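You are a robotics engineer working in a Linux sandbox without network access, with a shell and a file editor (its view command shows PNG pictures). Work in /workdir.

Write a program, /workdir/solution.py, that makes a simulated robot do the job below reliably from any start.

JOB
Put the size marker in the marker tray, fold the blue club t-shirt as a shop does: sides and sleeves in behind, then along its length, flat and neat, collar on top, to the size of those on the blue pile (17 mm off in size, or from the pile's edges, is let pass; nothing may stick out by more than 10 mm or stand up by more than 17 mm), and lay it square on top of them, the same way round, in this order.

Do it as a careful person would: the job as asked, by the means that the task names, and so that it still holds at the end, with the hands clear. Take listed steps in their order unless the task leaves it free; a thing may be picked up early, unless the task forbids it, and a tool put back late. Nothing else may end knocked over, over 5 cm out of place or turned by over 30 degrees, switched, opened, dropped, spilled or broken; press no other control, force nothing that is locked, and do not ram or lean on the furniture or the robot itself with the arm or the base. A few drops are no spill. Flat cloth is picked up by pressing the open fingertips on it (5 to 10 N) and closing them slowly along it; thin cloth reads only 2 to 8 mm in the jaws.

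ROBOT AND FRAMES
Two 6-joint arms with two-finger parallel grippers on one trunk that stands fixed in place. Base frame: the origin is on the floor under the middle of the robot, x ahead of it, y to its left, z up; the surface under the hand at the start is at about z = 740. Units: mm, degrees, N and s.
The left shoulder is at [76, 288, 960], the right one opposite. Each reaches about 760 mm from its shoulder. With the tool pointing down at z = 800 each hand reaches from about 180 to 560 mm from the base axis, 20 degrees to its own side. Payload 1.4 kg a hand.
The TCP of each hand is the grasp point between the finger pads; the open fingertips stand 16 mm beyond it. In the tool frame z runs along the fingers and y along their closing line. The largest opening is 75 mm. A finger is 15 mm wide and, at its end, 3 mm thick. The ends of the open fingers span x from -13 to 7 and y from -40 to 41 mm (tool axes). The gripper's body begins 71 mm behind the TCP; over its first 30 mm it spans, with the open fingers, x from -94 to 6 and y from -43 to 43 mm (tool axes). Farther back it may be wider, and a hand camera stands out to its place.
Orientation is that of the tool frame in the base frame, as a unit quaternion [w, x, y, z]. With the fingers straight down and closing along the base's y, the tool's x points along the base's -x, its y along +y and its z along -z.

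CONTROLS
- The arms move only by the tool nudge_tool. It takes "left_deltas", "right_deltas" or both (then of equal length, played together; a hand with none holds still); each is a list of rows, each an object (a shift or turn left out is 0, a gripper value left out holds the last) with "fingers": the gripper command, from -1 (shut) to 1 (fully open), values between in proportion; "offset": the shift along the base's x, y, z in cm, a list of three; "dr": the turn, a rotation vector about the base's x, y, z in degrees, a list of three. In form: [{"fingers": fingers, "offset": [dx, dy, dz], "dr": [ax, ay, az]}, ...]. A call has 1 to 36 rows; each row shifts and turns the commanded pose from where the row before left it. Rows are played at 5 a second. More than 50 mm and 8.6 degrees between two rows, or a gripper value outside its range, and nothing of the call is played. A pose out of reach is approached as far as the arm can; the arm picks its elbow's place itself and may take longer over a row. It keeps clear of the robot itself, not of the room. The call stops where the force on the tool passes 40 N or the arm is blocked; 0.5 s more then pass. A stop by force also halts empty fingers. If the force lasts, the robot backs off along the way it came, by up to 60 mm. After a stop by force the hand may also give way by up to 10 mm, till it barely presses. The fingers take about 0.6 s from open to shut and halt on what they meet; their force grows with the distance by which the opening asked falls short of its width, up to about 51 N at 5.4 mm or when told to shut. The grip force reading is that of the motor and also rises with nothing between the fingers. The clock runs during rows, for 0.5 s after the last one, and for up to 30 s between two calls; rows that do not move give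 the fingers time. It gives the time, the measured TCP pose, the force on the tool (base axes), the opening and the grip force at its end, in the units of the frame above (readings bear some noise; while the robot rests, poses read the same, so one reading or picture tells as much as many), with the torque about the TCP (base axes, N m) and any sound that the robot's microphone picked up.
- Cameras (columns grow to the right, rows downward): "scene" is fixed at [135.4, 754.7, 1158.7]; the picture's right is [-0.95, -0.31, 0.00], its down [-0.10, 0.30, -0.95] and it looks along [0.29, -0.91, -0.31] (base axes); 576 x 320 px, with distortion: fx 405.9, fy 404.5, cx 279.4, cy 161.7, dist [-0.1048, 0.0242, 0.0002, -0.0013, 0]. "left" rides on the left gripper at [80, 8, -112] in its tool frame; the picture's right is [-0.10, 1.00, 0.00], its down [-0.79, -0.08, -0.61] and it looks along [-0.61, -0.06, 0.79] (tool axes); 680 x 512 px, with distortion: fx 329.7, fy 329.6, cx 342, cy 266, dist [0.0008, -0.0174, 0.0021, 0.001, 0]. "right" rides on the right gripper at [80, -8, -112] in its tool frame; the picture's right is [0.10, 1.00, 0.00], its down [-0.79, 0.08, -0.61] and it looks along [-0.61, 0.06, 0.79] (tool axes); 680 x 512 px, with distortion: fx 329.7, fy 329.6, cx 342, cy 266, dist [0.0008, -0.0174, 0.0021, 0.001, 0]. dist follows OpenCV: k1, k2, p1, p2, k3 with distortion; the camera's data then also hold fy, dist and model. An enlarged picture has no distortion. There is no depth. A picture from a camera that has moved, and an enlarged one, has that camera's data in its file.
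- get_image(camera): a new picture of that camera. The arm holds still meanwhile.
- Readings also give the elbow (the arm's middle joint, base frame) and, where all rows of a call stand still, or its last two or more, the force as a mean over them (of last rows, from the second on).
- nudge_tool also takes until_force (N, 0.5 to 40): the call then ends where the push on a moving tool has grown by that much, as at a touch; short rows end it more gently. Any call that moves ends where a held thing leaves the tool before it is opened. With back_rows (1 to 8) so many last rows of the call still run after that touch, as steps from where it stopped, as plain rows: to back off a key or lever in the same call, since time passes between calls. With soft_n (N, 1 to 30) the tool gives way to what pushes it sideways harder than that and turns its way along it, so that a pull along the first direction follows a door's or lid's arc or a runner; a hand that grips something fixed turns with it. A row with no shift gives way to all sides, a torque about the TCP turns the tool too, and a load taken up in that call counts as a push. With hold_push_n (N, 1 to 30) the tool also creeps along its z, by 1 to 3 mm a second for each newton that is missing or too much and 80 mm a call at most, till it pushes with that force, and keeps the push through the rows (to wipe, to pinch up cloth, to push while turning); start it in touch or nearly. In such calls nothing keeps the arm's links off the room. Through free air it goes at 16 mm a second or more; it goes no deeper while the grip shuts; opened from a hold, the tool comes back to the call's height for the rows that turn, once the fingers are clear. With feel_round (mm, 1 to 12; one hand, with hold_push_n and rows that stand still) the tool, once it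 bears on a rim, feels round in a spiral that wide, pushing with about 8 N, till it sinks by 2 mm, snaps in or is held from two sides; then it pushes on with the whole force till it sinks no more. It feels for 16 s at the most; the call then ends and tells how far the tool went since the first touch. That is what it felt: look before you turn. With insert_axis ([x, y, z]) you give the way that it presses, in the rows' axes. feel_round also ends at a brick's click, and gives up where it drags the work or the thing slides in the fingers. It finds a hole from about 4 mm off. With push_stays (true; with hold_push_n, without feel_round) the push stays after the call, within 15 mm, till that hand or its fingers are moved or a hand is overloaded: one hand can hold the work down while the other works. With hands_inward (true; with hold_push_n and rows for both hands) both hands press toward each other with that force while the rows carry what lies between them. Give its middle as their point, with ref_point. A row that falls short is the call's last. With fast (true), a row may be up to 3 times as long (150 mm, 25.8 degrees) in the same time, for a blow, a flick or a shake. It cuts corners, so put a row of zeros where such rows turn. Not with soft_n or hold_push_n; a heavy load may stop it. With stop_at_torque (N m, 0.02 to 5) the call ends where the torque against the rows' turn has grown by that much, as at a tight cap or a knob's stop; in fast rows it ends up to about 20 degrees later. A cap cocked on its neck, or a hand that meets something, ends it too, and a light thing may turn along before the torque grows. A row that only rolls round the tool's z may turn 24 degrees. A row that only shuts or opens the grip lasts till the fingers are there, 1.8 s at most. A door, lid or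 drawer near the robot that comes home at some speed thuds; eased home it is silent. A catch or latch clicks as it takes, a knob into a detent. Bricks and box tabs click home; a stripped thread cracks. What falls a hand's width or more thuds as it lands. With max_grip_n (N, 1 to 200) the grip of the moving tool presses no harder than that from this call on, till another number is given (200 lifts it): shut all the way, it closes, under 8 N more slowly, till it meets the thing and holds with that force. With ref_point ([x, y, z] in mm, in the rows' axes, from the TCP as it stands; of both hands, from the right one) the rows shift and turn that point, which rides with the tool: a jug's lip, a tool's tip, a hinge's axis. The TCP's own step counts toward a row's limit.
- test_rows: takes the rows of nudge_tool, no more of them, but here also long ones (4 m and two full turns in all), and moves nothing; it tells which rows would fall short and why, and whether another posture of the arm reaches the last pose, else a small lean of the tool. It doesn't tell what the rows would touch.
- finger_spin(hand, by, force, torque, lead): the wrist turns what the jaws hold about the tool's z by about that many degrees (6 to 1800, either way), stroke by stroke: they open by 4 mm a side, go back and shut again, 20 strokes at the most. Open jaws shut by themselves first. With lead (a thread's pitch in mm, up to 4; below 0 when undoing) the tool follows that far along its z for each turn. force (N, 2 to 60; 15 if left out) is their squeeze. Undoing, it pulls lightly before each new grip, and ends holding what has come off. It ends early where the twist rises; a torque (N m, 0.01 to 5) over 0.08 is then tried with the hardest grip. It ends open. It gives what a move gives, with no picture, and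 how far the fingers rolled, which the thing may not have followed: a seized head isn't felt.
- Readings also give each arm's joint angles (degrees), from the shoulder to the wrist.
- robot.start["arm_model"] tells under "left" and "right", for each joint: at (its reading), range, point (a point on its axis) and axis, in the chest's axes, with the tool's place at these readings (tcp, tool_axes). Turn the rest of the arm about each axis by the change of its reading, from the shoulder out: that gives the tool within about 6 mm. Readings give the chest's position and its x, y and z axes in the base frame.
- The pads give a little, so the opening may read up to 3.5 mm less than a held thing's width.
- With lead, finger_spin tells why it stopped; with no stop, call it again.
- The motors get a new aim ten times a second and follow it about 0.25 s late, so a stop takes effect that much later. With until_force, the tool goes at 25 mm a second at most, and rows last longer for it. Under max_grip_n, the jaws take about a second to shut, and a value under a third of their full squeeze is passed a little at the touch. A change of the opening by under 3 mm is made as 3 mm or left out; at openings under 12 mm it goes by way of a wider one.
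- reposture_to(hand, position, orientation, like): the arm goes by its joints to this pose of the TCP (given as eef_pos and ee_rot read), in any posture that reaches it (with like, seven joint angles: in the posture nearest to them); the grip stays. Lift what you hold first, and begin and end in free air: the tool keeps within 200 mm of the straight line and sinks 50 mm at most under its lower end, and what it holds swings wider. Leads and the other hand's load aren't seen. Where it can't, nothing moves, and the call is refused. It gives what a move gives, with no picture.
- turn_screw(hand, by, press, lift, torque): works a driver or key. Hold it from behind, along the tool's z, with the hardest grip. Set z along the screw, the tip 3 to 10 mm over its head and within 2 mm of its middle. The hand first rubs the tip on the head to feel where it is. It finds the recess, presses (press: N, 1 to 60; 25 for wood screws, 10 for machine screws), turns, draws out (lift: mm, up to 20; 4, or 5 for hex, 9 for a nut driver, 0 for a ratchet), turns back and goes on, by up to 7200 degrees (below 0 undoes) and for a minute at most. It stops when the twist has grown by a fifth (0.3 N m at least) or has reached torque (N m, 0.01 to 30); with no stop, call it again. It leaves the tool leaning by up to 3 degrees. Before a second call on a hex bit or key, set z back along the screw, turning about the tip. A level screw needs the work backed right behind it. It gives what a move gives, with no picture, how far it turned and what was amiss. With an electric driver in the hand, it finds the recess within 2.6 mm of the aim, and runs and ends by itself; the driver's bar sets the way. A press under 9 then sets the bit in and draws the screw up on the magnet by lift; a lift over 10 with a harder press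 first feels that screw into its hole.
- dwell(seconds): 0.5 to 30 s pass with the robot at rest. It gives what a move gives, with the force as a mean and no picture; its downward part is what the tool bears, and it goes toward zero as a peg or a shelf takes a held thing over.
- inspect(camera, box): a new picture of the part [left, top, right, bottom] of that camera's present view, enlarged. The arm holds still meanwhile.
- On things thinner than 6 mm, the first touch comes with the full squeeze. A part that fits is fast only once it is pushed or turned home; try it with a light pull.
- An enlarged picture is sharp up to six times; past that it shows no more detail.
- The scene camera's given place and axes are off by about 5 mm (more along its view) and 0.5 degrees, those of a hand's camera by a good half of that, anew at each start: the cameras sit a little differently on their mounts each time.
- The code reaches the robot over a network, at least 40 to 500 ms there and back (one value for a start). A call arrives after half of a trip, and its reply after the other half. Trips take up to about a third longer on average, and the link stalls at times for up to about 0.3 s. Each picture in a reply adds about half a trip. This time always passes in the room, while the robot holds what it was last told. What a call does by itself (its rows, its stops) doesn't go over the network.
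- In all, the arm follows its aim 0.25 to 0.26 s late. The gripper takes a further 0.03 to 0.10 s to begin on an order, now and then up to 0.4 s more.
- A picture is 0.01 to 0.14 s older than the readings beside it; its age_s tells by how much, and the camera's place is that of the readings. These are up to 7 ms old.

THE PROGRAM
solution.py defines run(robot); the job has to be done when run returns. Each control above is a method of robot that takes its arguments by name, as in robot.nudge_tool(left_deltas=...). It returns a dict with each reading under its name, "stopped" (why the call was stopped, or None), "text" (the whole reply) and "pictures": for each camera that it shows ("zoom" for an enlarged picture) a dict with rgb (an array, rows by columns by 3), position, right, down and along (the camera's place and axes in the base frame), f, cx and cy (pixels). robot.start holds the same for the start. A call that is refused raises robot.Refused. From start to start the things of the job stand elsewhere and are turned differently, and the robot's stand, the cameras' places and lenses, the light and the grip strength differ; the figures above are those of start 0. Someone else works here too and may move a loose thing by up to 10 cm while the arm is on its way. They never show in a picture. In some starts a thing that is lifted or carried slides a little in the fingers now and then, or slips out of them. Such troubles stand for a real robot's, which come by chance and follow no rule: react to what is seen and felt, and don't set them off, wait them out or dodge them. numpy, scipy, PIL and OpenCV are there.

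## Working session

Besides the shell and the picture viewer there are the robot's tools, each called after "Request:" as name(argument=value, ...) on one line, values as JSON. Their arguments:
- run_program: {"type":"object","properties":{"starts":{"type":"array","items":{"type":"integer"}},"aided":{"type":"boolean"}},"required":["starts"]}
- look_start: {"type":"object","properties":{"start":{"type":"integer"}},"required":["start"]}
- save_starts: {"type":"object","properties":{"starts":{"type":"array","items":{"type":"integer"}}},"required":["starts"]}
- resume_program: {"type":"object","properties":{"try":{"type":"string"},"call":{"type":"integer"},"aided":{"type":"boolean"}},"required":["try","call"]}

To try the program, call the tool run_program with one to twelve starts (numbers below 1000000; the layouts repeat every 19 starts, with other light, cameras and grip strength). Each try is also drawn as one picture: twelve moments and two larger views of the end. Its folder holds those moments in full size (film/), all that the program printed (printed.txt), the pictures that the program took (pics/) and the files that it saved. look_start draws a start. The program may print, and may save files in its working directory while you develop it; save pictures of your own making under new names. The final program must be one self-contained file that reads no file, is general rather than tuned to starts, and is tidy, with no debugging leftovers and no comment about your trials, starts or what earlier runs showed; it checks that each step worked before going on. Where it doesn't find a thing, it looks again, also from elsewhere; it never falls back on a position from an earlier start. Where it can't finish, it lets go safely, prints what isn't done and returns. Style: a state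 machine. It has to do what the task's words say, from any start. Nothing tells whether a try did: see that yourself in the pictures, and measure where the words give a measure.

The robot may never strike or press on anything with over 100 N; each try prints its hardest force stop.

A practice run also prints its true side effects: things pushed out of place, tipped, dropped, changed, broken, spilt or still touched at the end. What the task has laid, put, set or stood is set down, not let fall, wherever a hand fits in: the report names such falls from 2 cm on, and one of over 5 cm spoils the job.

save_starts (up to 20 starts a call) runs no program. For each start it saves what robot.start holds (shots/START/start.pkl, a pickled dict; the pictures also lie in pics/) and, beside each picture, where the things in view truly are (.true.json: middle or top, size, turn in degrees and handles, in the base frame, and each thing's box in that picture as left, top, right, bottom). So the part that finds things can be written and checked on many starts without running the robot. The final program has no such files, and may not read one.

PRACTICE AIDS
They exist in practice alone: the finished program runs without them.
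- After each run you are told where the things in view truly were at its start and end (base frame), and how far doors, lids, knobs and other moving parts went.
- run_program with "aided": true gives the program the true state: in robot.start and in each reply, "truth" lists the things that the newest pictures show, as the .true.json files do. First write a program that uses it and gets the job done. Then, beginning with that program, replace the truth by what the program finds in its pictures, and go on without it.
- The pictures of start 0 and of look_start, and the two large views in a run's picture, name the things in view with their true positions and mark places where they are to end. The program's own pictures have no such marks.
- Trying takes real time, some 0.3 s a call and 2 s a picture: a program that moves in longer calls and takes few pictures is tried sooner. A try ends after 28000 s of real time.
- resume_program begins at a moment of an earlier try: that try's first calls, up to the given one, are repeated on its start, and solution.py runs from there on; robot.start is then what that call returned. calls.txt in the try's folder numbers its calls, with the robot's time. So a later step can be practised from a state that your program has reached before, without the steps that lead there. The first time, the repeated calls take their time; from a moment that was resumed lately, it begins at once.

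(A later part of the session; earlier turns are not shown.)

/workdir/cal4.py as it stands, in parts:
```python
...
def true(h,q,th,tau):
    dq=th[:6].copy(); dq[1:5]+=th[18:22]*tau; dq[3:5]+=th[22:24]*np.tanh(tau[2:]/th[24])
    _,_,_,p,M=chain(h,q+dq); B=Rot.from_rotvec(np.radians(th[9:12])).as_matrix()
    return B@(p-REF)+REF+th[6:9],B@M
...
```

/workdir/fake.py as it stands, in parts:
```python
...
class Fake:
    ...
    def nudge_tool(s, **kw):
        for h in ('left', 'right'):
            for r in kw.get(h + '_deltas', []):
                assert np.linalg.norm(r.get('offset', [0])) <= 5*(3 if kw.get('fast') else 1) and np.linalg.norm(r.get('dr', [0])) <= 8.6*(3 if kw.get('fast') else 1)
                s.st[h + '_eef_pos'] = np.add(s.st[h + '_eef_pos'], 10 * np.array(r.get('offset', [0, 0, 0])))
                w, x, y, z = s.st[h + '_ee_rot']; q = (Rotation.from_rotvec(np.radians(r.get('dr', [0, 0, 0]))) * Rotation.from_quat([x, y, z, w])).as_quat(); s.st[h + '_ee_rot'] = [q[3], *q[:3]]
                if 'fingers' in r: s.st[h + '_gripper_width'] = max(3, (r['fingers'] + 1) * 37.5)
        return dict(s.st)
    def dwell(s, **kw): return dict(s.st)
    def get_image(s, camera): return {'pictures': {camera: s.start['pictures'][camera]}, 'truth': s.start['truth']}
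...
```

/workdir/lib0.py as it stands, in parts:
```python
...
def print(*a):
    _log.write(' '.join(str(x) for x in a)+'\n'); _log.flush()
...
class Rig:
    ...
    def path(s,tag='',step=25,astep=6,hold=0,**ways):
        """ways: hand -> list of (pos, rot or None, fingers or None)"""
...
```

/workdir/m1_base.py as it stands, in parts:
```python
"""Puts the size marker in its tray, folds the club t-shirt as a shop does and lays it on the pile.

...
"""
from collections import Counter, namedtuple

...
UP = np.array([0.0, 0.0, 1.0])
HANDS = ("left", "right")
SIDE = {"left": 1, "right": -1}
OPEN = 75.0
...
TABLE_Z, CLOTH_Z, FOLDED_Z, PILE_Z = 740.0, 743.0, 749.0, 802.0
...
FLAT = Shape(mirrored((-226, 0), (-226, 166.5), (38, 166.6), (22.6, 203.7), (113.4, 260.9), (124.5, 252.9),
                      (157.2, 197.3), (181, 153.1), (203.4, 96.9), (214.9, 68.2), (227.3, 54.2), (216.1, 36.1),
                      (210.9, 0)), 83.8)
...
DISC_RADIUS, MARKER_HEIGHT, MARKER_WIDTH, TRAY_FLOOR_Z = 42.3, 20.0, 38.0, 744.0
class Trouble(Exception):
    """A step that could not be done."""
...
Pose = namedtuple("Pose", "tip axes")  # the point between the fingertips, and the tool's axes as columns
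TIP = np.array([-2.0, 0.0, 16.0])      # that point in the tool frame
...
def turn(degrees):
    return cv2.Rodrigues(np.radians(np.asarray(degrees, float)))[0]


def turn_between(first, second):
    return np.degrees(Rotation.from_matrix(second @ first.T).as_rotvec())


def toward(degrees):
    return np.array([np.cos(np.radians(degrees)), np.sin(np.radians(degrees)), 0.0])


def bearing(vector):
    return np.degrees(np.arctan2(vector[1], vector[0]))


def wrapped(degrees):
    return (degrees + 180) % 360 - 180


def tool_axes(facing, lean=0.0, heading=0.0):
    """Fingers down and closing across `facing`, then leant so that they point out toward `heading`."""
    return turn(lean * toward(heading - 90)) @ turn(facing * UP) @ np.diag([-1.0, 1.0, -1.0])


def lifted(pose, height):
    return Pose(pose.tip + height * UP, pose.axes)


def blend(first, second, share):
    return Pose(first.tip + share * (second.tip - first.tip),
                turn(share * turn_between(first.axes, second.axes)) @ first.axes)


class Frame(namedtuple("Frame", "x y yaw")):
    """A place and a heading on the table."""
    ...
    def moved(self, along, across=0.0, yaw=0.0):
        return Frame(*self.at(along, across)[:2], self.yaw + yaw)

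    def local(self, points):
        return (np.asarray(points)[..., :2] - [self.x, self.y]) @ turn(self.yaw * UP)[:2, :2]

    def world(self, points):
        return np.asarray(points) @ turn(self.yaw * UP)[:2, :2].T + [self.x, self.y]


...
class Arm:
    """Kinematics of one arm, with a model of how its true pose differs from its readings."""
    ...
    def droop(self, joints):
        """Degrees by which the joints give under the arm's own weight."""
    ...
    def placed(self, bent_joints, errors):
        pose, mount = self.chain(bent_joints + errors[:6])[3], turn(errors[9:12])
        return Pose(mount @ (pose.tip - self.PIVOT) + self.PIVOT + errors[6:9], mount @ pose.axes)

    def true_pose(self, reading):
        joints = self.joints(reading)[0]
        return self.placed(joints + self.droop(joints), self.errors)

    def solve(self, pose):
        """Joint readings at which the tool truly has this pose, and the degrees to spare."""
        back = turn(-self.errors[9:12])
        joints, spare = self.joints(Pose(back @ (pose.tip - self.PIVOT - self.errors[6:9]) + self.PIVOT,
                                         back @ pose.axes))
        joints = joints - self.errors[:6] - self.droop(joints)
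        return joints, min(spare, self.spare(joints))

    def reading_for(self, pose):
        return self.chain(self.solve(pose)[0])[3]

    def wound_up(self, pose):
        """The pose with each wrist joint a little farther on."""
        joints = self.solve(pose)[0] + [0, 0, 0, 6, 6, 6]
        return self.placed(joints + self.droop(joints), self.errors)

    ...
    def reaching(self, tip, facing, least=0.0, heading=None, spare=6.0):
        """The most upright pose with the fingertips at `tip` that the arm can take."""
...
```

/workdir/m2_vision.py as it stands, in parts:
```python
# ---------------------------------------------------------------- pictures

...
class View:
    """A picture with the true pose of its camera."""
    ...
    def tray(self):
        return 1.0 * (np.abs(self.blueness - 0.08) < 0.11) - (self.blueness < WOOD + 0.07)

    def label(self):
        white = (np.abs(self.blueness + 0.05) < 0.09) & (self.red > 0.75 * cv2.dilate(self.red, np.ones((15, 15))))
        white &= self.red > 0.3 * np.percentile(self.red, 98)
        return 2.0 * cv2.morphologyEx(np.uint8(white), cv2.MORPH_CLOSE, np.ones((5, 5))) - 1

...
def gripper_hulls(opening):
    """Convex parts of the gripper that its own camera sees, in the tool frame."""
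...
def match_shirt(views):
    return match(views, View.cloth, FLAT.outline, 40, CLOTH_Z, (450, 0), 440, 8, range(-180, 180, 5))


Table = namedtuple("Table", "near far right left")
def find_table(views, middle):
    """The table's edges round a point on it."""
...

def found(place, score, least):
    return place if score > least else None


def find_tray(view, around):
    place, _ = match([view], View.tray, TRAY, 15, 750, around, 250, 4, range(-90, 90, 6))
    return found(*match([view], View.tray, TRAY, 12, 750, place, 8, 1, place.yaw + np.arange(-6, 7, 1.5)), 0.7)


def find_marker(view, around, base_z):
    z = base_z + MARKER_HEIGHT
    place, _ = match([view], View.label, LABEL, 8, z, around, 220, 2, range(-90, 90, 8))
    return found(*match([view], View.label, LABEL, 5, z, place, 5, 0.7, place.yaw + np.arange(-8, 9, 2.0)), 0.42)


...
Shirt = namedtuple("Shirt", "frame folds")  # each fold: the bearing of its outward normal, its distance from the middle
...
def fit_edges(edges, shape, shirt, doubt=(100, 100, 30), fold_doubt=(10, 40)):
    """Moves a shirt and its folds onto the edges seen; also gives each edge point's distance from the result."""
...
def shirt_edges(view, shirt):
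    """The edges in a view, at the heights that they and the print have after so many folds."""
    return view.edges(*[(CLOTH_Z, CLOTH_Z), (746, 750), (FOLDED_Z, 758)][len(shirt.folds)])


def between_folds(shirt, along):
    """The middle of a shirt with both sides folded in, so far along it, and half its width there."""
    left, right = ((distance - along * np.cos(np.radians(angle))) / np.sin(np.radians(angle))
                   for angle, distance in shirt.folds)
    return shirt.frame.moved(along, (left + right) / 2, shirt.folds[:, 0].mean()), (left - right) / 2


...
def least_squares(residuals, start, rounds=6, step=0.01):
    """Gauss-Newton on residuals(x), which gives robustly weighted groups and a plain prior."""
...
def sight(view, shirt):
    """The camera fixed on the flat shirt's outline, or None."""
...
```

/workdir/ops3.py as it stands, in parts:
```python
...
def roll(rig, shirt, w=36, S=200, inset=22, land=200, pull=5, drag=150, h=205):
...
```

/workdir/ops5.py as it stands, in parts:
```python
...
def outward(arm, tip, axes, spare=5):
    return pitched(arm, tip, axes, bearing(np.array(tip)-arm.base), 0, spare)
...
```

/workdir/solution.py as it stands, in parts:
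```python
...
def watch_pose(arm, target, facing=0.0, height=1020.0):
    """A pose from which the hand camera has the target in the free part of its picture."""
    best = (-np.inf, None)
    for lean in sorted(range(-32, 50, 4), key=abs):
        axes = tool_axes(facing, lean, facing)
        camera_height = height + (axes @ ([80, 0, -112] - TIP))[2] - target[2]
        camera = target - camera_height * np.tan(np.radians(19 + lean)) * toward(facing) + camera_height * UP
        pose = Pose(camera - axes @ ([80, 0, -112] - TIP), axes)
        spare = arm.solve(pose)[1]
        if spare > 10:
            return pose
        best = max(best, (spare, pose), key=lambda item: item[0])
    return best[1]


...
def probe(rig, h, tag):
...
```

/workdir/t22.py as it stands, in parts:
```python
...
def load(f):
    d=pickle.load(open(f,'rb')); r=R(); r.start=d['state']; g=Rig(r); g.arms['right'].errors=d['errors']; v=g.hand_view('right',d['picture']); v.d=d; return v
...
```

View /workdir/tmp/a.png

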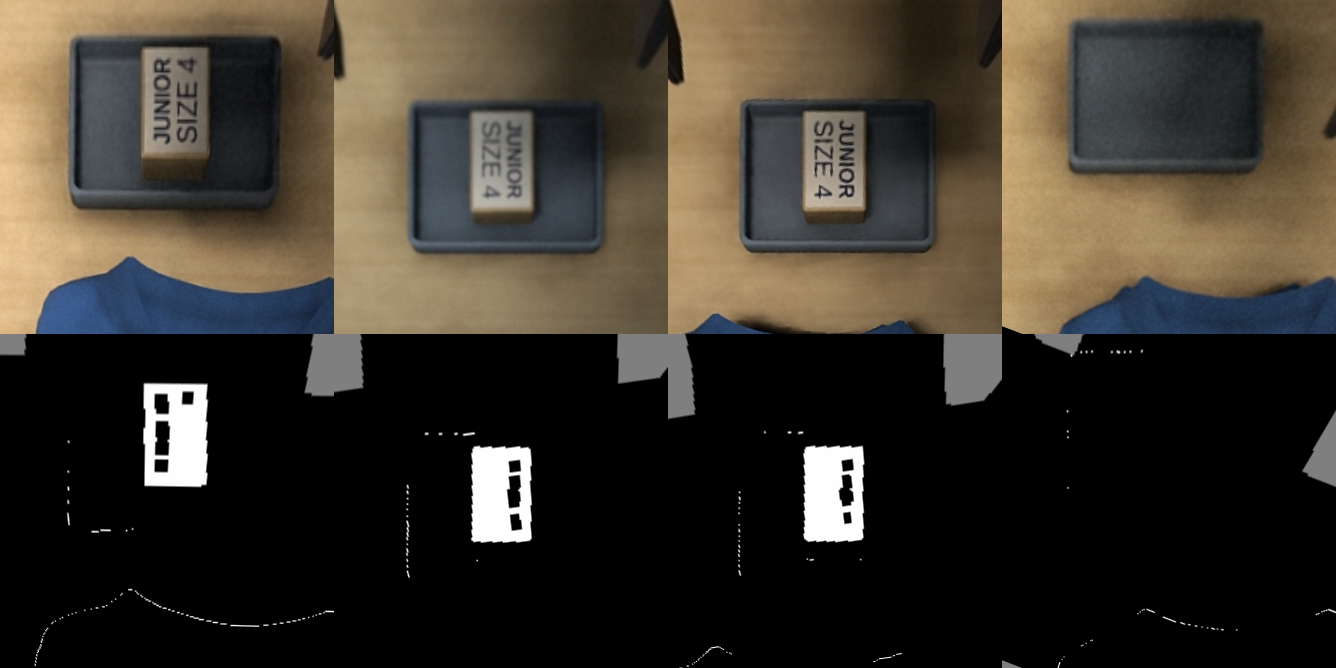

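```bash
cd /workdir && sed -i 's/cv2.MORPH_CLOSE, np.ones((5, 5))/cv2.MORPH_CLOSE, np.ones((7, 7))/' m2_vision.py && cat > m3_rig.py <<'EOF'

# ---------------------------------------------------------------- the robot

STILL = {"offset": [0, 0, 0]}
CAMERA = np.array([80.0, 0.0, -112.0]) - TIP  # a hand's camera from its fingertips, in tool axes
STAND = np.array([170.0, 440.0, 850.0])       # front, side and top of the shelf that carries the arms


def fingers(opening):
    return {"fingers": float(np.clip(2 * opening / OPEN - 1, -1, 1))}


def raised(poses, height):
    return {hand: lifted(pose, height) for hand, pose in poses.items()}


def gap_between(first, second):
    distances = np.linalg.norm(first[:, None, :3] - second[None, :, :3], axis=2)
    return (distances - first[:, None, 3] - second[None, :, 3]).min()


def gap_to_corner(outside, radii):
    return (np.linalg.norm(np.maximum(outside, 0), axis=1) + np.minimum(outside.max(axis=1), 0) - radii).min()


class Rig:
    """Moves the hands to true poses and takes pictures with true camera poses. A stop maps hands to poses."""

    def __init__(self, robot):
        self.robot, self.state = robot, robot.start
        self.arms = {hand: Arm((60, 300 * SIDE[hand], 960)) for hand in HANDS}
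        self.table = Table(STAND[0], np.inf, -STAND[1], STAND[1])
        self.trail = []  # the stops through which what the hands hold has come

    # Readings

    def reading(self, hand):
        w, x, y, z = self.state[hand + "_ee_rot"]
        axes = Rotation.from_quat([x, y, z, w]).as_matrix()
        return Pose(np.array(self.state[hand + "_eef_pos"], float) + axes @ TIP, axes)

    def pose(self, hand):
        return self.arms[hand].true_pose(self.reading(hand))

    def poses(self, hands=HANDS):
        return {hand: self.pose(hand) for hand in hands}

    def opening(self, hand):
        return self.state[hand + "_gripper_width"]

    # Keeping clear

    def faults(self, stop, spare=6.0):
        """By how much a stop crowds the joints' limits, the stand, the wall, the rack and the other arm."""
        balls = {hand: self.arms[hand].balls(pose) for hand, pose in stop.items()}
        faults = [(13 - gap_between(*balls.values())) / 3] if len(stop) == 2 else []
        for hand, pose in stop.items():
            x, y, z, radius = balls[hand].T
            faults += [spare - self.arms[hand].solve(pose)[1],
                       (20 - gap_to_corner((np.c_[x, np.abs(y), z] - STAND)[7:], radius[7:])) / 3,
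                       (self.table.right + 11 - (y - radius).min()) / 3,
                       (10 - gap_to_corner(np.c_[self.table.near + 160 - x, self.table.left - y], radius)) / 3]
        return np.maximum(faults, 0)

    def eased(self, stop, give=(12, 12, 12), yaw=0.0, fixed=None):
        """The stop with the hands turned as little as it takes; `give` is their freedom about a frame's axes."""
        scale = turn(yaw * UP) * give

        def turned(change):
            return {hand: Pose(pose.tip, turn(scale @ part) @ pose.axes)
                    for (hand, pose), part in zip(stop.items(), change.reshape(-1, 3))}

        def residuals(change):
            return np.r_[change, self.faults({**(fixed or {}), **turned(change)})]

        change = np.zeros(3 * len(stop))
        if residuals(change).any():
            change = optimize.least_squares(residuals, change, max_nfev=30, xtol=1e-3, ftol=1e-3).x
        return turned(change)

    # Moving

    def play(self, rows, **options):
        """Plays rows for one or both hands; tells whether they all ran."""
        for first in range(0, len(next(iter(rows.values()))), 36):
            self.state = self.robot.nudge_tool(
                **{hand + "_deltas": rows[hand][first:first + 36] for hand in rows}, **options)
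            if self.state["stopped"]:
                return False
        return True

    def rows_through(self, stops, step):
        rows = {hand: [] for hand in stops[0]}
        at, read = self.poses(rows), {hand: self.reading(hand) for hand in rows}
        for stop in stops:
            count = int(max(max(np.linalg.norm(stop[hand].tip - at[hand].tip) / step,
                                np.linalg.norm(turn_between(at[hand].axes, stop[hand].axes)) / 7) for hand in rows)) + 1
            for hand in rows:
                for share in np.arange(1, count + 1) / count:
                    then = self.arms[hand].reading_for(blend(at[hand], stop[hand], share))
                    shift = (then.tip - then.axes @ TIP) - (read[hand].tip - read[hand].axes @ TIP)
                    twist = turn_between(read[hand].axes, then.axes)
                    cut = min(1.0, 49 / (np.linalg.norm(shift) + 1e-9), 8.5 / (np.linalg.norm(twist) + 1e-9))
                    rows[hand].append({"offset": list(cut * shift / 10), "dr": list(cut * twist)})
                    read[hand] = blend(read[hand], then, cut)
            at = stop
        return rows

    def move(self, stops, step=35.0, opening=None):
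        rows = self.rows_through(stops, step)
        if opening is not None:
            for hand in rows:
                rows[hand][0].update(fingers(opening))
        if not self.play(rows):
            raise Trouble("a move was stopped: " + self.state["stopped"])

    def way_to(self, stop):
        """Stops through free air to a stop: up first, then across, with the hands turned clear on the way."""
        at, idle = self.poses(stop), self.poses([hand for hand in HANDS if hand not in stop])
        longest = max(np.linalg.norm(stop[hand].tip - at[hand].tip) for hand in stop)
        if longest < 60:
            return [stop]
        first, last = ({hand: lifted(pose, max(0, 880 - pose.tip[2])) for hand, pose in end.items()} for end in (at, stop))
        between = [{hand: blend(first[hand], last[hand], share) for hand in stop}
                   for share in np.linspace(0, 1, int(longest / 110) + 2)]
        return [self.eased(each, fixed=idle) for each in between] + [stop]

    def travel(self, stop, opening=OPEN):
        self.move(self.way_to(stop), opening=opening)

    def park(self, *hands):
        self.travel(self.eased({hand: self.arms[hand].reaching(np.array([215.0, 300 * SIDE[hand], 940]), 0)
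                                for hand in hands}))

    def lower(self, stop, short=3.0):
        """Comes down on a stop from above; the last, slow part makes up for how the arms trailed."""
        self.move([self.eased(raised(stop, 24))])
        self.move([raised(stop, short)], step=12)

    def set_fingers(self, hands, opening, **options):
        self.play({hand: [fingers(opening)] * 2 for hand in hands}, **options)

    def press(self, rows, push):
        """Builds up a push on the table and keeps it through the rows."""
        return self.play({hand: [STILL] * 7 + rows[hand] for hand in rows}, hold_push_n=push, insert_axis=[0, 0, -1])

    def drag(self, stops, push, step):
        """Draws along what the open fingers press on."""
        rows = self.rows_through(stops, step)
        if not self.press({hand: rows[hand] + [STILL] for hand in rows}, push):
            raise Trouble("sliding was stopped: " + self.state["stopped"])
        self.move([raised(self.poses(rows), 40)], step=20)

    def pinch(self, hands, opening, push):
        if not self.press({hand: [fingers(w) for w in np.linspace(opening, 0, 5)[1:]] for hand in hands}, push):
            self.set_fingers(hands, 0)

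    def carry(self, stops, step, least):
        """Moves what the hands hold through the stops; it is lost when a grip reads less than `least`."""
        hands = list(stops[0])
        self.trail = self.trail or [self.poses(hands)]
        for _ in range(3):
            done = self.play(self.rows_through(stops, step))
            passed = len(stops) if done else 1 + int(np.argmin(
                [sum(np.linalg.norm(stop[hand].tip - self.pose(hand).tip) for hand in hands) for stop in stops]))
            self.trail += stops[:passed]
            if min(self.opening(hand) for hand in hands) < least:
                raise Trouble("what the fingers held has slipped out")
            if done:
                return
            if "left the tool" not in self.state["stopped"]:
                break
            stops = stops[passed:] or stops[-1:]
        raise Trouble("carrying was stopped: " + self.state["stopped"])

    def release(self, hands, opening):
        self.trail = []
        self.set_fingers(hands, opening, max_grip_n=200)

    def let_go(self):
        """Takes what the hands hold back the way it came, opens them and lifts them clear."""
        if self.trail:
            self.play(self.rows_through(self.trail[::-1], 18))
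        self.release(HANDS, 60)
        self.play(self.rows_through([{hand: lifted(pose, max(0, 880 - pose.tip[2]))
                                      for hand, pose in self.poses().items()}], 20))

    # Looking

    def look(self, hand):
        picture = self.robot.get_image(camera=hand)["pictures"][hand]
        reading, arm = self.reading(hand), self.arms[hand]
        view = View(picture, [reading.tip + (hull - TIP) @ reading.axes.T for hull in gripper_hulls(self.opening(hand))])
        joints = arm.joints(reading)[0]
        view.hand, view.joints = hand, joints + arm.droop(joints)
        view.mount = reading.axes.T @ (view.centre - reading.tip), reading.axes.T @ view.axes
        view.centre, view.axes = self.camera(view, arm.errors)
        return view

    def look_from(self, stop, opening=OPEN):
        """Pictures from a stop, which the wrists always reach from the same side because of their play."""
        self.move(self.way_to({hand: self.arms[hand].wound_up(pose) for hand, pose in stop.items()}) + [stop],
                  opening=opening)
        self.state = self.robot.dwell(seconds=1.0)
        return [self.look(hand) for hand in stop]

    def viewpoint(self, hand, target, height, off=14.0, facing=None):
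        """A pose from which the hand's camera looks down on a target that lies `off` degrees ahead of the fingers."""
        def pose_for(spin, lean, drop):
            way = (bearing(target - self.arms[hand].base) if facing is None else facing) + spin
            axes = tool_axes(way, lean, way)
            up = height - drop + (axes @ CAMERA)[2] - target[2]
            return Pose(target + up * (UP - np.tan(np.radians(off + lean)) * toward(way)) - axes @ CAMERA, axes)

        best = (np.inf, None)
        for choice in sorted(product((0, 25, -25, 50, -50), range(-24, 41, 8), (0, 40)),
                             key=lambda c: abs(c[0]) / 12 + abs(c[1]) / 8 + c[2] / 20):
            pose = pose_for(*choice)
            best = min(best, (self.faults({hand: pose}, spare=12).sum(), pose), key=lambda item: item[0])
            if best[0] == 0:
                break
        return best[1]

    def camera(self, view, errors):
        pose = self.arms[view.hand].placed(view.joints, errors)
        return pose.tip + pose.axes @ (view.mount[0] + errors[12:15]), pose.axes @ turn(errors[15:18]) @ view.mount[1]

    def calibrate(self, sightings, frame):
        """Fits both arms' errors and the flat shirt's place to (view, fix) pairs; gives the place and the misfits."""
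        usual, spread = np.tile(Arm.USUAL, 2), np.tile(Arm.SPREAD, 2)

        def residuals(x):
            place, errors = Frame(*x[:3]), dict(zip(HANDS, x[3:].reshape(2, -1)))
            back, groups = turn(-place.yaw * UP), []
            for view, fix in sightings:
                centre, axes = self.camera(view, errors[view.hand])
                twist = np.degrees(cv2.Rodrigues(fix.axes @ (back @ axes).T)[0].ravel())
                groups.append(fix.weights @ np.r_[fix.centre - np.r_[place.local(centre), centre[2]], 5 * twist])
            return np.array(groups), (x[3:] - usual) / spread

        x, misfits = least_squares(residuals, np.r_[frame, self.arms["left"].errors, self.arms["right"].errors])
        for hand, errors in zip(HANDS, x[3:].reshape(2, -1)):
            self.arms[hand].errors = errors
        return Frame(*x[:3]), misfits

EOF
sed -i 's/^from collections import Counter, namedtuple/from collections import Counter, namedtuple\nfrom itertools import product/' m1_base.py
cat > m4_job.py <<'EOF'

# ---------------------------------------------------------------- the job

# Looks at the flat shirt for the left hand, mirrored for the right one:
# mm short of its middle, mm aside, height, degrees of spin, least lean and sideways tilt.
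SURVEY = [(100, 60, 1000, 0, 6, 25), (0, 75, 880, 80, 0, 0), (150, -60, 875, 20, 16, 25), (100, 0, 875, -60, 0, 25),
          (150, 75, 875, -60, 16, -25), (0, 0, 930, 0, 0, -25)]

# Folding the sides: the first fold's distance from the middle, that between both folds, and where along a fold
# the hands pinch.
FIRST_FOLD, BETWEEN_FOLDS = 91.0, 163.0
SIDE_PINCHES = {"left": 186.0, "right": -214.0}

# Folding along the length: where along the strip the hands pinch, how far from its middle, and their lean outward.
# Rolled farther outward than that, they keep the side folds shut while the strip hangs.
HALFWAY, PINCH_ACROSS, ROLL = -23.0, 52.0, 20.0
LEANS = {"left": 43.0, "right": 9.0}
# The way that lays the doubled strip on the pile: mm along the pile, height and the share of the roll.
LAYING = [(112, 1040, 1), (95, 1005, 1), (45, 975, 1), (-20, 915, 0.6), (-75, 858, 0.15), (-94, 835, 0), (-103, 822, 0)]

# Grip readings: nothing held, both layers of the shirt, and the shirt with a folded side.
EMPTY, TWO_LAYERS, FOUR_LAYERS = 1.3, 2.5, 4.7


def distance(first, second):
    return np.hypot(first[0] - second[0], first[1] - second[1])


class Job:
    """The state machine: each state does a step, checks it and returns the next state."""

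    def __init__(self, robot):
        self.robot, self.rig = robot, Rig(robot)
        self.views = []  # pictures that show the table
        self.shirt = self.pile = self.pile_home = self.tray = None
        self.to_do = ["put the size marker in its tray", "fold the shirt", "lay it on the pile"]
        self.visits = Counter()

    def run(self):
        state = self.survey
        while state is not None:
            self.visits[state] += 1
            if self.visits[state] > 5:
                print("Giving up at the step", state.__name__)
                break
            try:
                state = state()
            except (Trouble, self.robot.Refused) as trouble:
                print(f"{state.__name__}: {trouble}")
                self.rig.let_go()
        print("Not done: " + "; ".join(self.to_do) if self.to_do else "Done.")

    # Finding things

    def survey(self):
        """Looks at the flat shirt from many sides, which calibrates the arms and shows the table."""
        rig = self.rig
        if self.visits[self.survey] > 1:
            rig.travel(self.overview((450, 150 * (self.visits[self.survey] - 3))))
        views = [rig.look(hand) for hand in HANDS]
        frame, score = match_shirt(views + [View(self.robot.get_image(camera="scene")["pictures"]["scene"])])
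        if score < 0.4:
            raise Trouble("the shirt isn't in sight")
        rig.table = rig.table._replace(left=frame.y + 300)
        rough, sightings = [(view, fix) for view in views if (fix := sight(view, frame))], []
        self.views = []
        for hand, other in (HANDS, HANDS[::-1]):
            rig.park(other)
            for look in SURVEY:
                if rough + sightings:
                    frame, _ = rig.calibrate(rough + sightings, frame)
                self.views += rig.look_from({hand: self.survey_pose(hand, frame.at(0, 0), *look)})
                if fix := sight(self.views[-1], frame):
                    sightings.append((self.views[-1], fix))
        if min(sum(view.hand == hand for view, _ in sightings) for hand in HANDS) < 3:
            raise Trouble("too few pictures show the shirt lying flat")
        frame, misfits = rig.calibrate(sightings, frame)
        if np.median(misfits) > 4:
            raise Trouble("the pictures of the shirt don't agree")
        for view in self.views:
            view.centre, view.axes = rig.camera(view, rig.arms[view.hand].errors)
        self.shirt, rig.table = Shirt(frame, []), find_table(self.views, frame)
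        return self.find_pile_and_tray

    def survey_pose(self, hand, middle, short, aside, height, spin, lean, tilt):
        arm, side = self.rig.arms[hand], SIDE[hand]
        way = bearing(middle - arm.base)
        radius = np.clip(distance(middle, arm.base) - short, 330, 440)
        tip = arm.base * [1, 1, 0] + radius * toward(way) + side * aside * toward(way + 90) + height * UP
        return Pose(tip, turn(side * tilt * toward(way)) @ arm.reaching(tip, way + side * spin, lean, spare=14).axes)

    def look_down(self, spot, z, height):
        return self.rig.look_from({"right": self.rig.viewpoint("right", np.array([spot[0], spot[1], z]), height)})[0]

    def seek(self, name, finder, spots, z, height):
        """Looks at one spot after the other, and again at what is found till it lies still in mid-picture."""
        for spot in spots:
            for _ in range(3):
                view = self.look_down(spot, z, height)
                place = finder(view, spot)
                if place is None:
                    break
                if distance(place, spot) < 40:
                    return place, view
                spot = place
        raise Trouble(f"the {name} isn't in sight")

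    def spots_round(self, place):
        """A place, and then others all over the table's right half."""
        table = self.rig.table
        return [place] + [(table.near + ahead, table.right + aside) for aside in (190, 380) for ahead in (170, 380)]

    def measure_pile(self, guess):
        self.pile, view = self.seek("pile", find_pile, self.spots_round(guess), PILE_Z, 1020)
        return view

    def find_pile_and_tray(self):
        rig = self.rig
        rig.park("left")
        self.views.append(self.measure_pile((rig.table.near + 170, rig.table.right + 190)))
        rig.table = find_table(self.views, self.shirt.frame)
        self.tray, _ = self.seek("tray", find_tray, self.spots_round(self.pile.at(220, 0)), TRAY_FLOOR_Z, 930)
        return self.move_marker

    def overview(self, middle):
        return {hand: self.rig.viewpoint(hand, np.array([middle[0], middle[1] + 70 * side, CLOTH_Z]), 1020, 19, -22 * side)
                for hand, side in SIDE.items()}

    def measure_shirt(self, guess):
        """Fits the shirt and its folds to what both hands see from above."""
        edges = [shirt_edges(view, guess) for view in self.rig.look_from(self.overview(guess.frame))]
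        joint, _ = fit_edges(tuple(np.vstack(parts) for parts in zip(*edges)), FLAT, guess, fold_doubt=(3, 10))
        fits, misses = zip(*(fit_edges(each, FLAT, joint) for each in edges))
        misses = np.concatenate(misses)
        if (misses < 4).sum() < 0.4 * (misses < 25).sum() + 100:
            raise Trouble("the shirt doesn't lie as it should")
        self.shirt = Shirt(Frame(*np.mean([fit.frame for fit in fits], 0)), np.mean([fit.folds for fit in fits], 0))

    # The marker

    def find_marker(self, view, around):
        """The marker with the height of what it lies on: the pile, the tray or the table."""
        for base_z in (PILE_Z, TRAY_FLOOR_Z):
            place = find_marker(view, around, base_z)
            if place is not None and (np.abs(self.pile.local(place.at(0, 0))) < (125, 105)).all() == (base_z == PILE_Z):
                return Marker(*place, base_z)
        return None

    def move_marker(self):
        rig = self.rig
        marker, _ = self.seek("size marker", self.find_marker, self.spots_round(self.pile.at(-30, 0)), PILE_Z, 950)
        for _ in range(3):
            grasp = self.marker_grasp(marker)
            seen = self.find_marker(rig.look_from(rig.eased(raised(grasp, 55)), 64)[0], marker)
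            if seen is None:
                raise Trouble("the size marker is no longer where it was")
            marker, shift = seen, distance(seen, marker)
            if shift < 12:
                break
        grasp = self.marker_grasp(marker)
        rig.lower(grasp, 0)
        rig.set_fingers(["right"], 0, max_grip_n=25)
        if abs(rig.opening("right") - MARKER_WIDTH) > 5:
            raise Trouble("the size marker isn't between the fingers")
        lean = np.degrees(np.arcsin(grasp["right"].axes[2, 0]))
        rig.carry([raised(grasp, 40)] + rig.way_to(rig.eased(raised(self.tray_pose(lean), 70))), 25, MARKER_WIDTH - 10)
        self.tray = find_tray(rig.look("right"), self.tray) or self.tray
        for height, step in ((24, 20), (0, 10)):
            rig.carry([rig.eased(raised(self.tray_pose(lean), height))], step, MARKER_WIDTH - 10)
        rig.release(["right"], 56)
        rig.move([rig.eased(raised(self.tray_pose(lean), 80))], step=20)
        return self.check_marker

    def marker_grasp(self, marker):
        tip = np.array([marker.x, marker.y, marker.base_z + 7])
        grasps = [{"right": Pose(tip, tool_axes(marker.yaw + quarter, 26, marker.yaw + quarter))} for quarter in (-90, 90)]
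        return self.rig.eased(min(grasps, key=lambda grasp: self.rig.faults(grasp).sum()))

    def tray_pose(self, lean):
        facing = (self.tray.yaw + 90) % 180 - 90
        return {"right": Pose(self.tray.at(0, 0, TRAY_FLOOR_Z + 8), tool_axes(facing, -lean, facing))}

    def check_marker(self):
        self.tray, view = self.seek("tray", find_tray, self.spots_round(self.tray), TRAY_FLOOR_Z, 930)
        marker = find_marker(view, self.tray, TRAY_FLOOR_Z)
        if marker is None or (np.abs(self.tray.local(marker.at(0, 0))) > (22, 38)).any():
            return self.move_marker
        self.to_do.pop(0)
        return self.turn_shirt

    # Sliding and pinching cloth

    def slide(self, frames, spots, z, stretch):
        """Presses both hands on the shirt at their spots (along, across, facing) and slides it through the frames."""
        rig = self.rig
        apart = np.subtract(spots["left"], spots["right"])[:2]
        apart = apart / np.linalg.norm(apart) * stretch / 2

        def pose(hand, frame, share):
            tip, facing = frame.at(*(spots[hand][:2] + SIDE[hand] * share * apart), z), frame.yaw + spots[hand][2]
            backward = abs(wrapped(facing - bearing(tip - rig.arms[hand].base))) > 90
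            return rig.arms[hand].reaching(tip, facing, heading=facing + 180 * backward, spare=10)

        way = [frames[0]] + [Frame(*frame) for ends in zip(frames, frames[1:]) for frame in np.linspace(*ends, 5)[1:]]
        stops = [{hand: pose(hand, frame, index / (len(way) - 1)) for hand in HANDS} for index, frame in enumerate(way)]
        rig.travel(rig.eased(raised(stops[0], 70)), 40)
        rig.lower(stops[0], 1)
        rig.drag(stops[1:], 4, 12)

    def corrected(self, stop, views):
        """The stop with each hand shifted by how the cloth near it lies in its own picture."""
        result = {}
        for view in views:
            pose = stop[view.hand]
            points, normals = shirt_edges(view, self.shirt)
            near = np.linalg.norm(points - pose.tip[:2], axis=1) < 130
            shift = np.zeros(3)
            if near.sum() > 50:
                seen, _ = fit_edges((points[near], normals[near]), FLAT, self.shirt, (10, 10, 0.3), (0.01, 0.01))
                shift[:2] = seen.frame.world(self.shirt.frame.local(pose.tip)) - pose.tip[:2]
            result[view.hand] = Pose(pose.tip + shift * (np.linalg.norm(shift) < 20), pose.axes)
        return result

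    def pinch_up(self, stop, opening, push, enough):
        """Pinches the cloth with both hands, and harder with a hand that has got too few layers."""
        rig, hands = self.rig, HANDS
        for extra in (0, 4, 8):
            rig.lower({hand: stop[hand] for hand in hands})
            rig.pinch(hands, opening, push + extra)
            hands = [hand for hand in HANDS if rig.opening(hand) < enough]
            if not hands or extra == 8:
                break
            rig.press({hand: [fingers(opening)] * 2 for hand in hands}, push)
        if min(rig.opening(hand) for hand in HANDS) < EMPTY:
            raise Trouble("the fingers got no cloth")
        return rig.pose("left").tip, rig.pose("right").tip

    # Folding the sides

    def turn_shirt(self):
        """Slides the shirt round till it lies across the table, where both hands can fold its sides."""
        table = self.rig.table
        goal = Frame(max(450, table.near + 275), min(max(self.pile.y + 390, self.tray.y + 355, 40), table.left - 310), 90)
        self.rig.park("right")
        self.measure_shirt(self.shirt)
        if abs(wrapped(self.shirt.frame.yaw - 87)) < 10 and distance(self.shirt.frame, goal) < 50:
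            return self.fold_side
        self.slide([self.shirt.frame, goal], {"left": (150, 100, -40), "right": (-170, -110, -20)}, CLOTH_Z, 8)
        self.shirt = Shirt(goal._replace(yaw=85), [])
        return self.turn_shirt

    def along_fold(self, line, span, z):
        """Both hands on a line, closing across it and leant as far as it takes to reach."""
        def pose(hand):
            poses = [Pose(line.at(SIDE[hand] * span / 2, 0, z), tool_axes(line.yaw - 90 - 90 * SIDE[hand], lean, line.yaw - 90))
                     for lean in range(0, 60, 3)]
            return next((pose for pose in poses if self.rig.arms[hand].solve(pose)[1] > 6), poses[-1])

        return {hand: pose(hand) for hand in HANDS}

    def fold_side(self):
        """Lifts the shirt by a fold line till side and sleeve hang, and lays it down again over them."""
        rig, (frame, folds) = self.rig, self.shirt
        if len(folds) == 0:
            side, width, skew, height = 1, FIRST_FOLD, 0, 185
            short = frame.at(0, width)[0] - max(295, rig.table.near + 70)
        else:
            side, width, skew, height, short = -1, BETWEEN_FOLDS - folds[0][1], folds[0][0] - 89, 168, 0
        line = frame.moved(np.mean(list(SIDE_PINCHES.values())), side * width, skew)
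        stop = self.along_fold(line, SIDE_PINCHES["left"] - SIDE_PINCHES["right"], CLOTH_Z)
        rig.travel(rig.eased(raised(stop, 70)), 36)
        left, right = self.pinch_up(self.corrected(stop, [rig.look(hand) for hand in HANDS]), 36, 7, TWO_LAYERS)
        line, span = Frame(*(left + right)[:2] / 2, bearing(left - right)), np.linalg.norm(left - right)

        def at(inward, up, pull):
            return self.along_fold(line.moved(0, -side * inward), span + pull, CLOTH_Z + up)

        rig.carry([at(10, 25, 8), at(70, 85, 8), at(height - 5, height, 8)], 22, EMPTY)
        rig.carry([at(height - 35, height - 20, 8), at(70 - 0.5 * short, 85, 8), at(20 - 0.8 * short, 30, 4),
                   at(8 - short, 10, 0)], 18, EMPTY)
        rig.release(HANDS, 22)
        self.shirt = Shirt(frame.moved(0, side * (short + 10)), list(folds) + [(side * 90 + skew, width)])
        rig.move([at(-3 - short, 30, 0), at(-8 - short, 80, 0)], step=15)
        return self.check_side

    def check_side(self):
        self.measure_shirt(self.shirt)
        return self.fold_side if len(self.shirt.folds) == 1 else self.turn_strip

    def turn_strip(self):
        """Slides the strip round till it points the same way as the pile."""
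        frame, table = self.shirt.frame, self.rig.table
        goal = Frame(max(470, table.near + 255), min(20, table.left - 330), 2)
        self.slide([frame, Frame((frame.x + goal.x) / 2 + 20, frame.y - 10, 30), goal],
                   {"left": (130, 35, -40), "right": (-110, -35, -20)}, 746, 5)
        self.shirt = Shirt(goal._replace(yaw=6), self.shirt.folds)
        return self.make_room

    # Folding along the length, onto the pile

    def holding(self, frame, across, z, roll=0.0):
        """Both hands on the strip's fold, which runs across a frame."""
        return {hand: Pose(frame.at(0, side * across, z),
                           tool_axes(frame.yaw - 90 * side, LEANS[hand] + roll, frame.yaw - 90 * side))
                for hand, side in SIDE.items()}

    def hanging(self, frame, across, z, roll=0.0):
        return self.rig.eased(self.holding(frame, across, z, roll), (4, 30, 6), frame.yaw)

    def room_for_laying(self, pile):
        """Whether the hands can lay the shirt on a pile that lies so."""
        for along, z, _ in (LAYING[0], LAYING[-1]):
            stop = self.hanging(pile.moved(along), PINCH_ACROSS + 3, z, ROLL / 2 * (z > 900))
            if self.rig.faults(stop).max() > 2.5 or (stop["right"].axes[:, 2] @ toward(pile.yaw + 90)) < 0.1:
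                return False
        return True

    def make_room(self):
        """Draws the pile aside where the wall or the left arm's reach leave the hands no room."""
        rig = self.rig
        rig.park("left")
        self.measure_pile(self.pile)
        self.pile_home = self.pile_home or self.pile
        shift = next((shift for shift in range(0, 240, 10) if self.room_for_laying(self.pile._replace(y=self.pile.y + shift))), 240)
        if shift == 0:
            return self.lay_on_pile

        def on_pile(shift):
            return {"right": rig.arms["right"].reaching(self.pile.at(0, 0, PILE_Z + 3) + [0, shift, 0], 0, heading=0)}

        rig.travel(raised(on_pile(0), 70), 60)
        rig.lower(on_pile(0), 1)
        rig.drag([on_pile(shift + 25)], 19, 8)
        self.pile = self.pile._replace(y=self.pile.y + shift)
        return self.make_room

    def lay_on_pile(self):
        """Lifts the strip by its middle till it hangs doubled, and lays it on the pile with the collar on top."""
        rig, pile = self.rig, self.pile
        self.measure_shirt(self.shirt)
        line, _ = between_folds(self.shirt, HALFWAY)
        stop = self.holding(line, PINCH_ACROSS, 750)
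        rig.travel(rig.eased(raised(stop, 70)), 40)
        left, right = self.pinch_up(stop, 40, 10, FOUR_LAYERS)
        line = Frame(*(left + right)[:2] / 2, line.yaw)
        across = (PINCH_ACROSS + np.linalg.norm(left - right) / 2) / 2 + 3
        rig.carry([self.hanging(line.moved(along), across, z, share * ROLL)
                   for along, z, share in ((0, 772, 0), (10, 880, 0.8), (10, 1040, 1))], 24, EMPTY)
        stops = [self.hanging(pile.moved(along), across, z, share * ROLL) for along, z, share in LAYING]
        rig.carry([self.hanging(pile.moved(LAYING[0][0], 130), across, LAYING[0][1], ROLL), stops[0]], 20, EMPTY)
        rig.carry(stops[1:-2], 16, EMPTY)
        rig.carry(stops[-2:], 12, EMPTY)
        rig.release(HANDS, 26)
        self.to_do.clear()
        rig.move([self.hanging(pile.moved(-108), across + 1, 852), self.hanging(pile.moved(-100), across + 7, 915)], step=15)
        return self.return_pile

    def return_pile(self):
        """Pushes the pile back with the flat of the open fingers."""
        rig = self.rig
        rig.park("left")
        if distance(self.pile, self.pile_home) < 30:
            return self.inspect

        def beside(pile, gap, z):
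            return {"right": Pose(pile.at(0, 95 + gap, z), tool_axes(pile.yaw + 93))}

        rig.travel(beside(self.pile, 35, 880))
        rig.move([beside(self.pile, 35, 775)])
        rig.move([beside(self.pile, 35, 750)], step=12)
        rig.move([beside(self.pile, 8, 750), beside(self.pile_home, 8, 750)], step=6)
        rig.move([beside(self.pile_home, 30, 755), beside(self.pile_home, 30, 880)], step=20)
        self.pile = self.pile_home
        return self.inspect

    def inspect(self):
        self.look_down(self.pile.at(-20, 0), PILE_Z + 25, 1060)
        self.rig.park("right")
        return None


def run(robot):
    Job(robot).run()
EOF
python3 - <<'EOF'
s=open('/workdir/m2_vision.py').read()
s=s.replace('''def found(place, score, least):''','''Marker = namedtuple("Marker", "x y yaw base_z")


def found(place, score, least):''')
s=s.replace("place.yaw + np.arange(-8, 9, 2.0)), 0.42)","place.yaw + np.arange(-8, 9, 2.0)), 0.5)")
open('/workdir/m2_vision.py','w').write(s)
EOF
```

```text
(no output)
```

```bash
cd /workdir && python3 - <<'EOF'
s=open('m4_job.py').read()
s=s.replace("""lean = np.degrees(np.arcsin(grasp["right"].axes[2, 0]))""","""lean = np.degrees(np.arcsin(-grasp["right"].axes[2, 0]))""").replace("tool_axes(facing, -lean, facing)","tool_axes(facing, lean, facing)")
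open('m4_job.py','w').write(s)
EOF
cat > build.sh <<'EOF'
#!/bin/bash
# ./build.sh [overlay files] -> solution.py
cd /workdir; rm -f tmp/claim_*; cat m1_base.py m2_vision.py m3_rig.py m4_job.py > main.py; cat main.py "$@" > solution.py
EOF
chmod +x build.sh
cat > dry.py <<'EOF'
# kinematic dry run of main.py on the 19 layouts with the finders replaced by truth: typos and clearances per state
import sys, os, pickle, json, time, numpy as np
exec(open('/workdir/main.py').read())
np.set_printoptions(precision=0, suppress=True, linewidth=200)
TRAYS=[(555,-275),(555,-275),(505,-275),(555,-325),(605,-375),(505,-275),(505,-275),(555,-325),(555,-525),(555,-325),(555,-325),(555,-325),(555,-325),(505,-325),(605,-375),(555,-325),(555,-275),(555,-325),(555,-325)]
def shirt_truth(sh):
    c=np.array(sh['own_corners'])[:,:2]; v=(c[0]-c[1])+(c[3]-c[2]); return Frame(*c.mean(0),bearing(v)-90).moved(226-173.5)
class Fake:
    class Refused(Exception): pass
    def __init__(s, i):
        s.start = pickle.load(open(f'/workdir/shots/{i}/start.pkl', 'rb')); s.st = {k: v for k, v in s.start.items() if k != 'pictures'}; s.st['text'] = ''; s.st['stopped'] = None
        T = [o for c in ['scene', 'left', 'right'] for o in json.load(open(f'/workdir/shots/{i}/pics/000_{c}.true.json'))['things']]
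        fr = lambda n: (lambda o: Frame(*o['centre'][:2], o['yaw']+90))(max([o for o in T if o['name']==n], key=lambda o: o['centre'][2]))
        s.pile, s.marker, s.tray = fr('folded club t-shirt'), fr('size marker'), Frame(*TRAYS[i], 0); s.shirt = shirt_truth([o for o in T if o['name']=='blue club t-shirt'][0])
        x, y = TRAYS[i]; s.table = Table(x-380, x+320, y-175, y+775); s.worst = {}; s.rows = 0; s.calls = 0; s.probe = Rig(s); s.probe.table = s.table; s.probe.state = s.st
    def nudge_tool(s, **kw):
        hs = [h for h in HANDS if h+'_deltas' in kw]; n = len(kw[hs[0]+'_deltas']); assert 1 <= n <= 36 and all(len(kw[h+'_deltas']) == n for h in hs); s.rows += n; s.calls += 1
        for k in range(n):
            for h in hs:
                r = kw[h+'_deltas'][k]; assert np.linalg.norm(r.get('offset', [0])) <= 5 and np.linalg.norm(r.get('dr', [0])) <= 8.6
                s.st[h+'_eef_pos'] = np.add(s.st[h+'_eef_pos'], 10*np.array(r.get('offset', [0, 0, 0])))
                w, x, y, z = s.st[h+'_ee_rot']; q = (Rotation.from_rotvec(np.radians(r.get('dr', [0, 0, 0])))*Rotation.from_quat([x, y, z, w])).as_quat(); s.st[h+'_ee_rot'] = [q[3], *q[:3]]
                if 'fingers' in r: s.st[h+'_gripper_width'] = max(38 if s.tag == 'move_marker' else 6, (r['fingers']+1)*37.5)
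            P = s.probe.poses(); B = {h: s.probe.arms[h].balls(P[h]) for h in HANDS}; A = np.vstack([b[7:] for b in B.values()]); x, y, z, r = A.T
            m = np.array([s.probe.arms[h].joints(s.probe.reading(h))[1] for h in HANDS]+[gap_between(*B.values()), gap_to_corner(np.c_[x, abs(y), z]-STAND, r), (y-r).min()-s.table.right, gap_to_corner(np.c_[s.table.near+175-x, s.table.left-y], r)])
            s.worst[s.tag] = np.minimum(s.worst.get(s.tag, 999), m)
        return dict(s.st)
    def dwell(s, **kw): return dict(s.st)
    def get_image(s, camera): return {'pictures': {camera: s.start['pictures'][camera]}}
def tagged(name):
    f = getattr(Job, name)
    def g(self): self.robot.tag = name; r = f(self); F.pile = self.pile or F.pile; return r
    g.__name__ = name; setattr(Job, name, g)
for n in os.environ.get('STATES', 'survey find_pile_and_tray move_marker check_marker turn_shirt fold_side check_side turn_strip make_room lay_on_pile return_pile inspect').split():
    if hasattr(Job, n): tagged(n)
match_shirt = lambda v: (F.shirt, 1); sight = lambda v, f: 1; Rig.calibrate = lambda s, x, f: (f, [1]); find_table = lambda v, m: F.table
find_pile = lambda v, a: F.pile; find_tray = lambda v, a: F.tray
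find_marker = lambda v, a, z: (F.tray if F.tag == 'check_marker' else F.marker)
fit_edges = lambda e, shape, sh, *a, **k: (Shirt(sh.frame, np.array(sh.folds, float).reshape(-1, 2)), np.zeros(500))
if os.path.exists('/workdir/dry_patch.py'): exec(open('/workdir/dry_patch.py').read())
for i in (map(int, sys.argv[1].split(',')) if len(sys.argv) > 1 else range(19)):
    F = Fake(i); t = time.time(); p0 = F.pile; J = Job(F); J.run()
    print('==', i, 'calls', F.calls, 'rows', F.rows, 'cpu', round(time.time()-t), 'room', J.visits[J.make_room], getattr(J, 'note', ''), *[f'{k}{v}' for k, v in F.worst.items() if (v < [1, 1, 6, 10, 5, 0]).any()], flush=True)
EOF
./build.sh && time python3 dry.py 0,4,8,14
```

```text
Done.
== 0 calls 85 rows 866 cpu 3 room 2 
Done.
== 4 calls 79 rows 852 cpu 3 room 1 
Done.
== 8 calls 91 rows 960 cpu 5 room 2  lay_on_pile[  6.  -3.  21.  29. 129.  30.]
Done.
== 14 calls 90 rows 922 cpu 4 room 2 
real	0m15.144s
user	0m14.883s
sys	0m0.240s
```

```bash
cd /workdir && cat > dry_patch.py <<'EOF'
_lay=Job.lay_on_pile
def lay_on_pile(self):
    self.note=f'shift {self.pile.y-self.pile_home.y:.0f} wall {self.pile.y-self.rig.table.right:.0f}'
    for a,z,s in (LAYING[0],LAYING[3],LAYING[-1]):
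        W=self.holding(self.pile.moved(a),55,z,s*ROLL); E=self.hanging(self.pile.moved(a),55,z,s*ROLL)
        self.note+=' |'+' '.join(str(turn(-self.pile.yaw*UP)@turn_between(W[h].axes,E[h].axes)) for h in HANDS)
    return _lay(self)
Job.lay_on_pile=lay_on_pile
EOF
time python3 dry.py | grep -v Done
```

```text
== 0 calls 85 rows 866 cpu 3 room 2 shift 20 wall 192 |[0. 0. 0.] [-15. -13.  -4.] |[0. 0. 0.] [-9. 15.  4.] |[0. 0. 0.] [-1.  1.  0.]
== 1 calls 86 rows 872 cpu 3 room 2 shift 10 wall 190 |[0. 0. 0.] [ -4. -21.   1.] |[0. 0. 0.] [-7. 11.  5.] |[ 0. 13. -2.] [-2. 29.  2.] turn_shirt[  6.   6. 160.   4.  72. 110.] lay_on_pile[  9.   2.  21.  18.  -2. 163.]
== 2 calls 78 rows 830 cpu 3 room 1 shift 0 wall 190 |[0. 0. 0.] [-10. -45. -19.] |[0. 0. 0.] [ -8. -23.  -6.] |[ 0.  9. -1.] [-0. 25.  0.] turn_shirt[  6.   6. 157.  -1.  64. 111.]
== 3 calls 80 rows 837 cpu 3 room 1 shift 0 wall 244 |[-0. -8.  0.] [ -0. -16.  -0.] |[0. 0. 0.] [0. 0. 0.] |[0. 0. 0.] [0. 0. 0.]
== 4 calls 79 rows 852 cpu 3 room 1 shift 0 wall 251 |[ -1. -24.   1.] [ -0. -23.  -0.] |[0. 0. 0.] [0. 0. 0.] |[0. 0. 0.] [0. 0. 0.]
== 5 calls 90 rows 908 cpu 4 room 2 shift 40 wall 193 |[0. 0. 0.] [-13. -13.  -3.] |[0. 0. 0.] [-8. 16.  4.] |[ 1. 26. -3.] [-1.  7.  0.] turn_shirt[  6.   6. 135.  -1.  72. 130.]
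== 6 calls 85 rows 869 cpu 4 room 2 shift 20 wall 181 |[-0. -9.  0.] [-10. -59. -24.] |[0. 0. 0.] [ -6. -42.  -8.] |[0. 0. 0.] [-1. 32.  1.]
== 7 calls 79 rows 840 cpu 2 room 1 shift 0 wall 289 |[-0. -4.  0.] [  0. -11.  -0.] |[0. 0. 0.] [0. 0. 0.] |[0. 0. 0.] [0. 0. 0.]
== 8 calls 91 rows 960 cpu 6 room 2 shift 200 wall 341 |[ -1. -42.   2.] [ -1. -20.  -2.] |[0. 0. 0.] [-0. 12. -0.] |[0. 0. 0.] [-1. 17. -1.] lay_on_pile[  6.  -3.  21.  29. 129.  30.]
== 9 calls 80 rows 851 cpu 3 room 1 shift 0 wall 241 |[0. 0. 0.] [ -0. -19.  -0.] |[0. 0. 0.] [0. 0. 0.] |[0. 0. 0.] [0. 0. 0.]
== 10 calls 77 rows 834 cpu 3 room 1 shift 0 wall 203 |[ -1. -29.   1.] [ -7. -46. -13.] |[0. 0. 0.] [ -2. -10.  -1.] |[0. 0. 0.] [0. 0. 0.]
== 11 calls 78 rows 825 cpu 3 room 1 shift 0 wall 198 |[-0. -2.  0.] [ -5. -20.  -0.] |[0. 0. 0.] [-2. 10. -0.] |[ 0.  3. -1.] [-1. 13.  1.] lay_on_pile[  6.  -1.  21.  20.   1. 117.]
== 12 calls 77 rows 830 cpu 3 room 1 shift 0 wall 209 |[ -1. -40.   2.] [ -5. -49. -11.] |[0. 0. 0.] [0. 0. 0.] |[0. 0. 0.] [0. 0. 0.]
== 13 calls 80 rows 844 cpu 3 room 1 shift 0 wall 243 |[0. 0. 0.] [ -0. -16.  -0.] |[0. 0. 0.] [0. 0. 0.] |[ 0. 32. -1.] [-0. 30.  0.]
== 14 calls 90 rows 922 cpu 4 room 2 shift 30 wall 187 |[ -1. -72.   2.] [-10. -57. -21.] |[ -0. -13.   0.] [ -6. -35.  -6.] |[0. 0. 0.] [0. 0. 0.]
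== 15 calls 84 rows 867 cpu 3 room 2 shift 10 wall 195 |[ -0. -13.   1.] [-13. -15.  -5.] |[0. 0. 0.] [-8. 14.  3.] |[0. 0. 0.] [0. 0. 0.]
== 16 calls 78 rows 833 cpu 2 room 1 shift 0 wall 216 |[0. 0. 0.] [ -4. -13.  -1.] |[0. 0. 0.] [0. 0. 0.] |[0. 0. 0.] [0. 0. 0.]
== 17 calls 78 rows 839 cpu 3 room 1 shift 0 wall 215 |[0. 0. 0.] [ -0. -21.  -1.] |[0. 0. 0.] [-0.  3. -0.] |[ 0.  7. -1.] [0. 0. 0.]
== 18 calls 78 rows 841 cpu 3 room 1 shift 0 wall 214 |[0. 0. 0.] [ -1. -21.  -2.] |[0. 0. 0.] [-0.  9. -1.] |[ 0.  8. -1.] [-0.  8. -1.] lay_on_pile[  9.  -0.  21.  19.  14. 117.]
real	0m59.573s
user	0m57.893s
sys	0m0.872s
```

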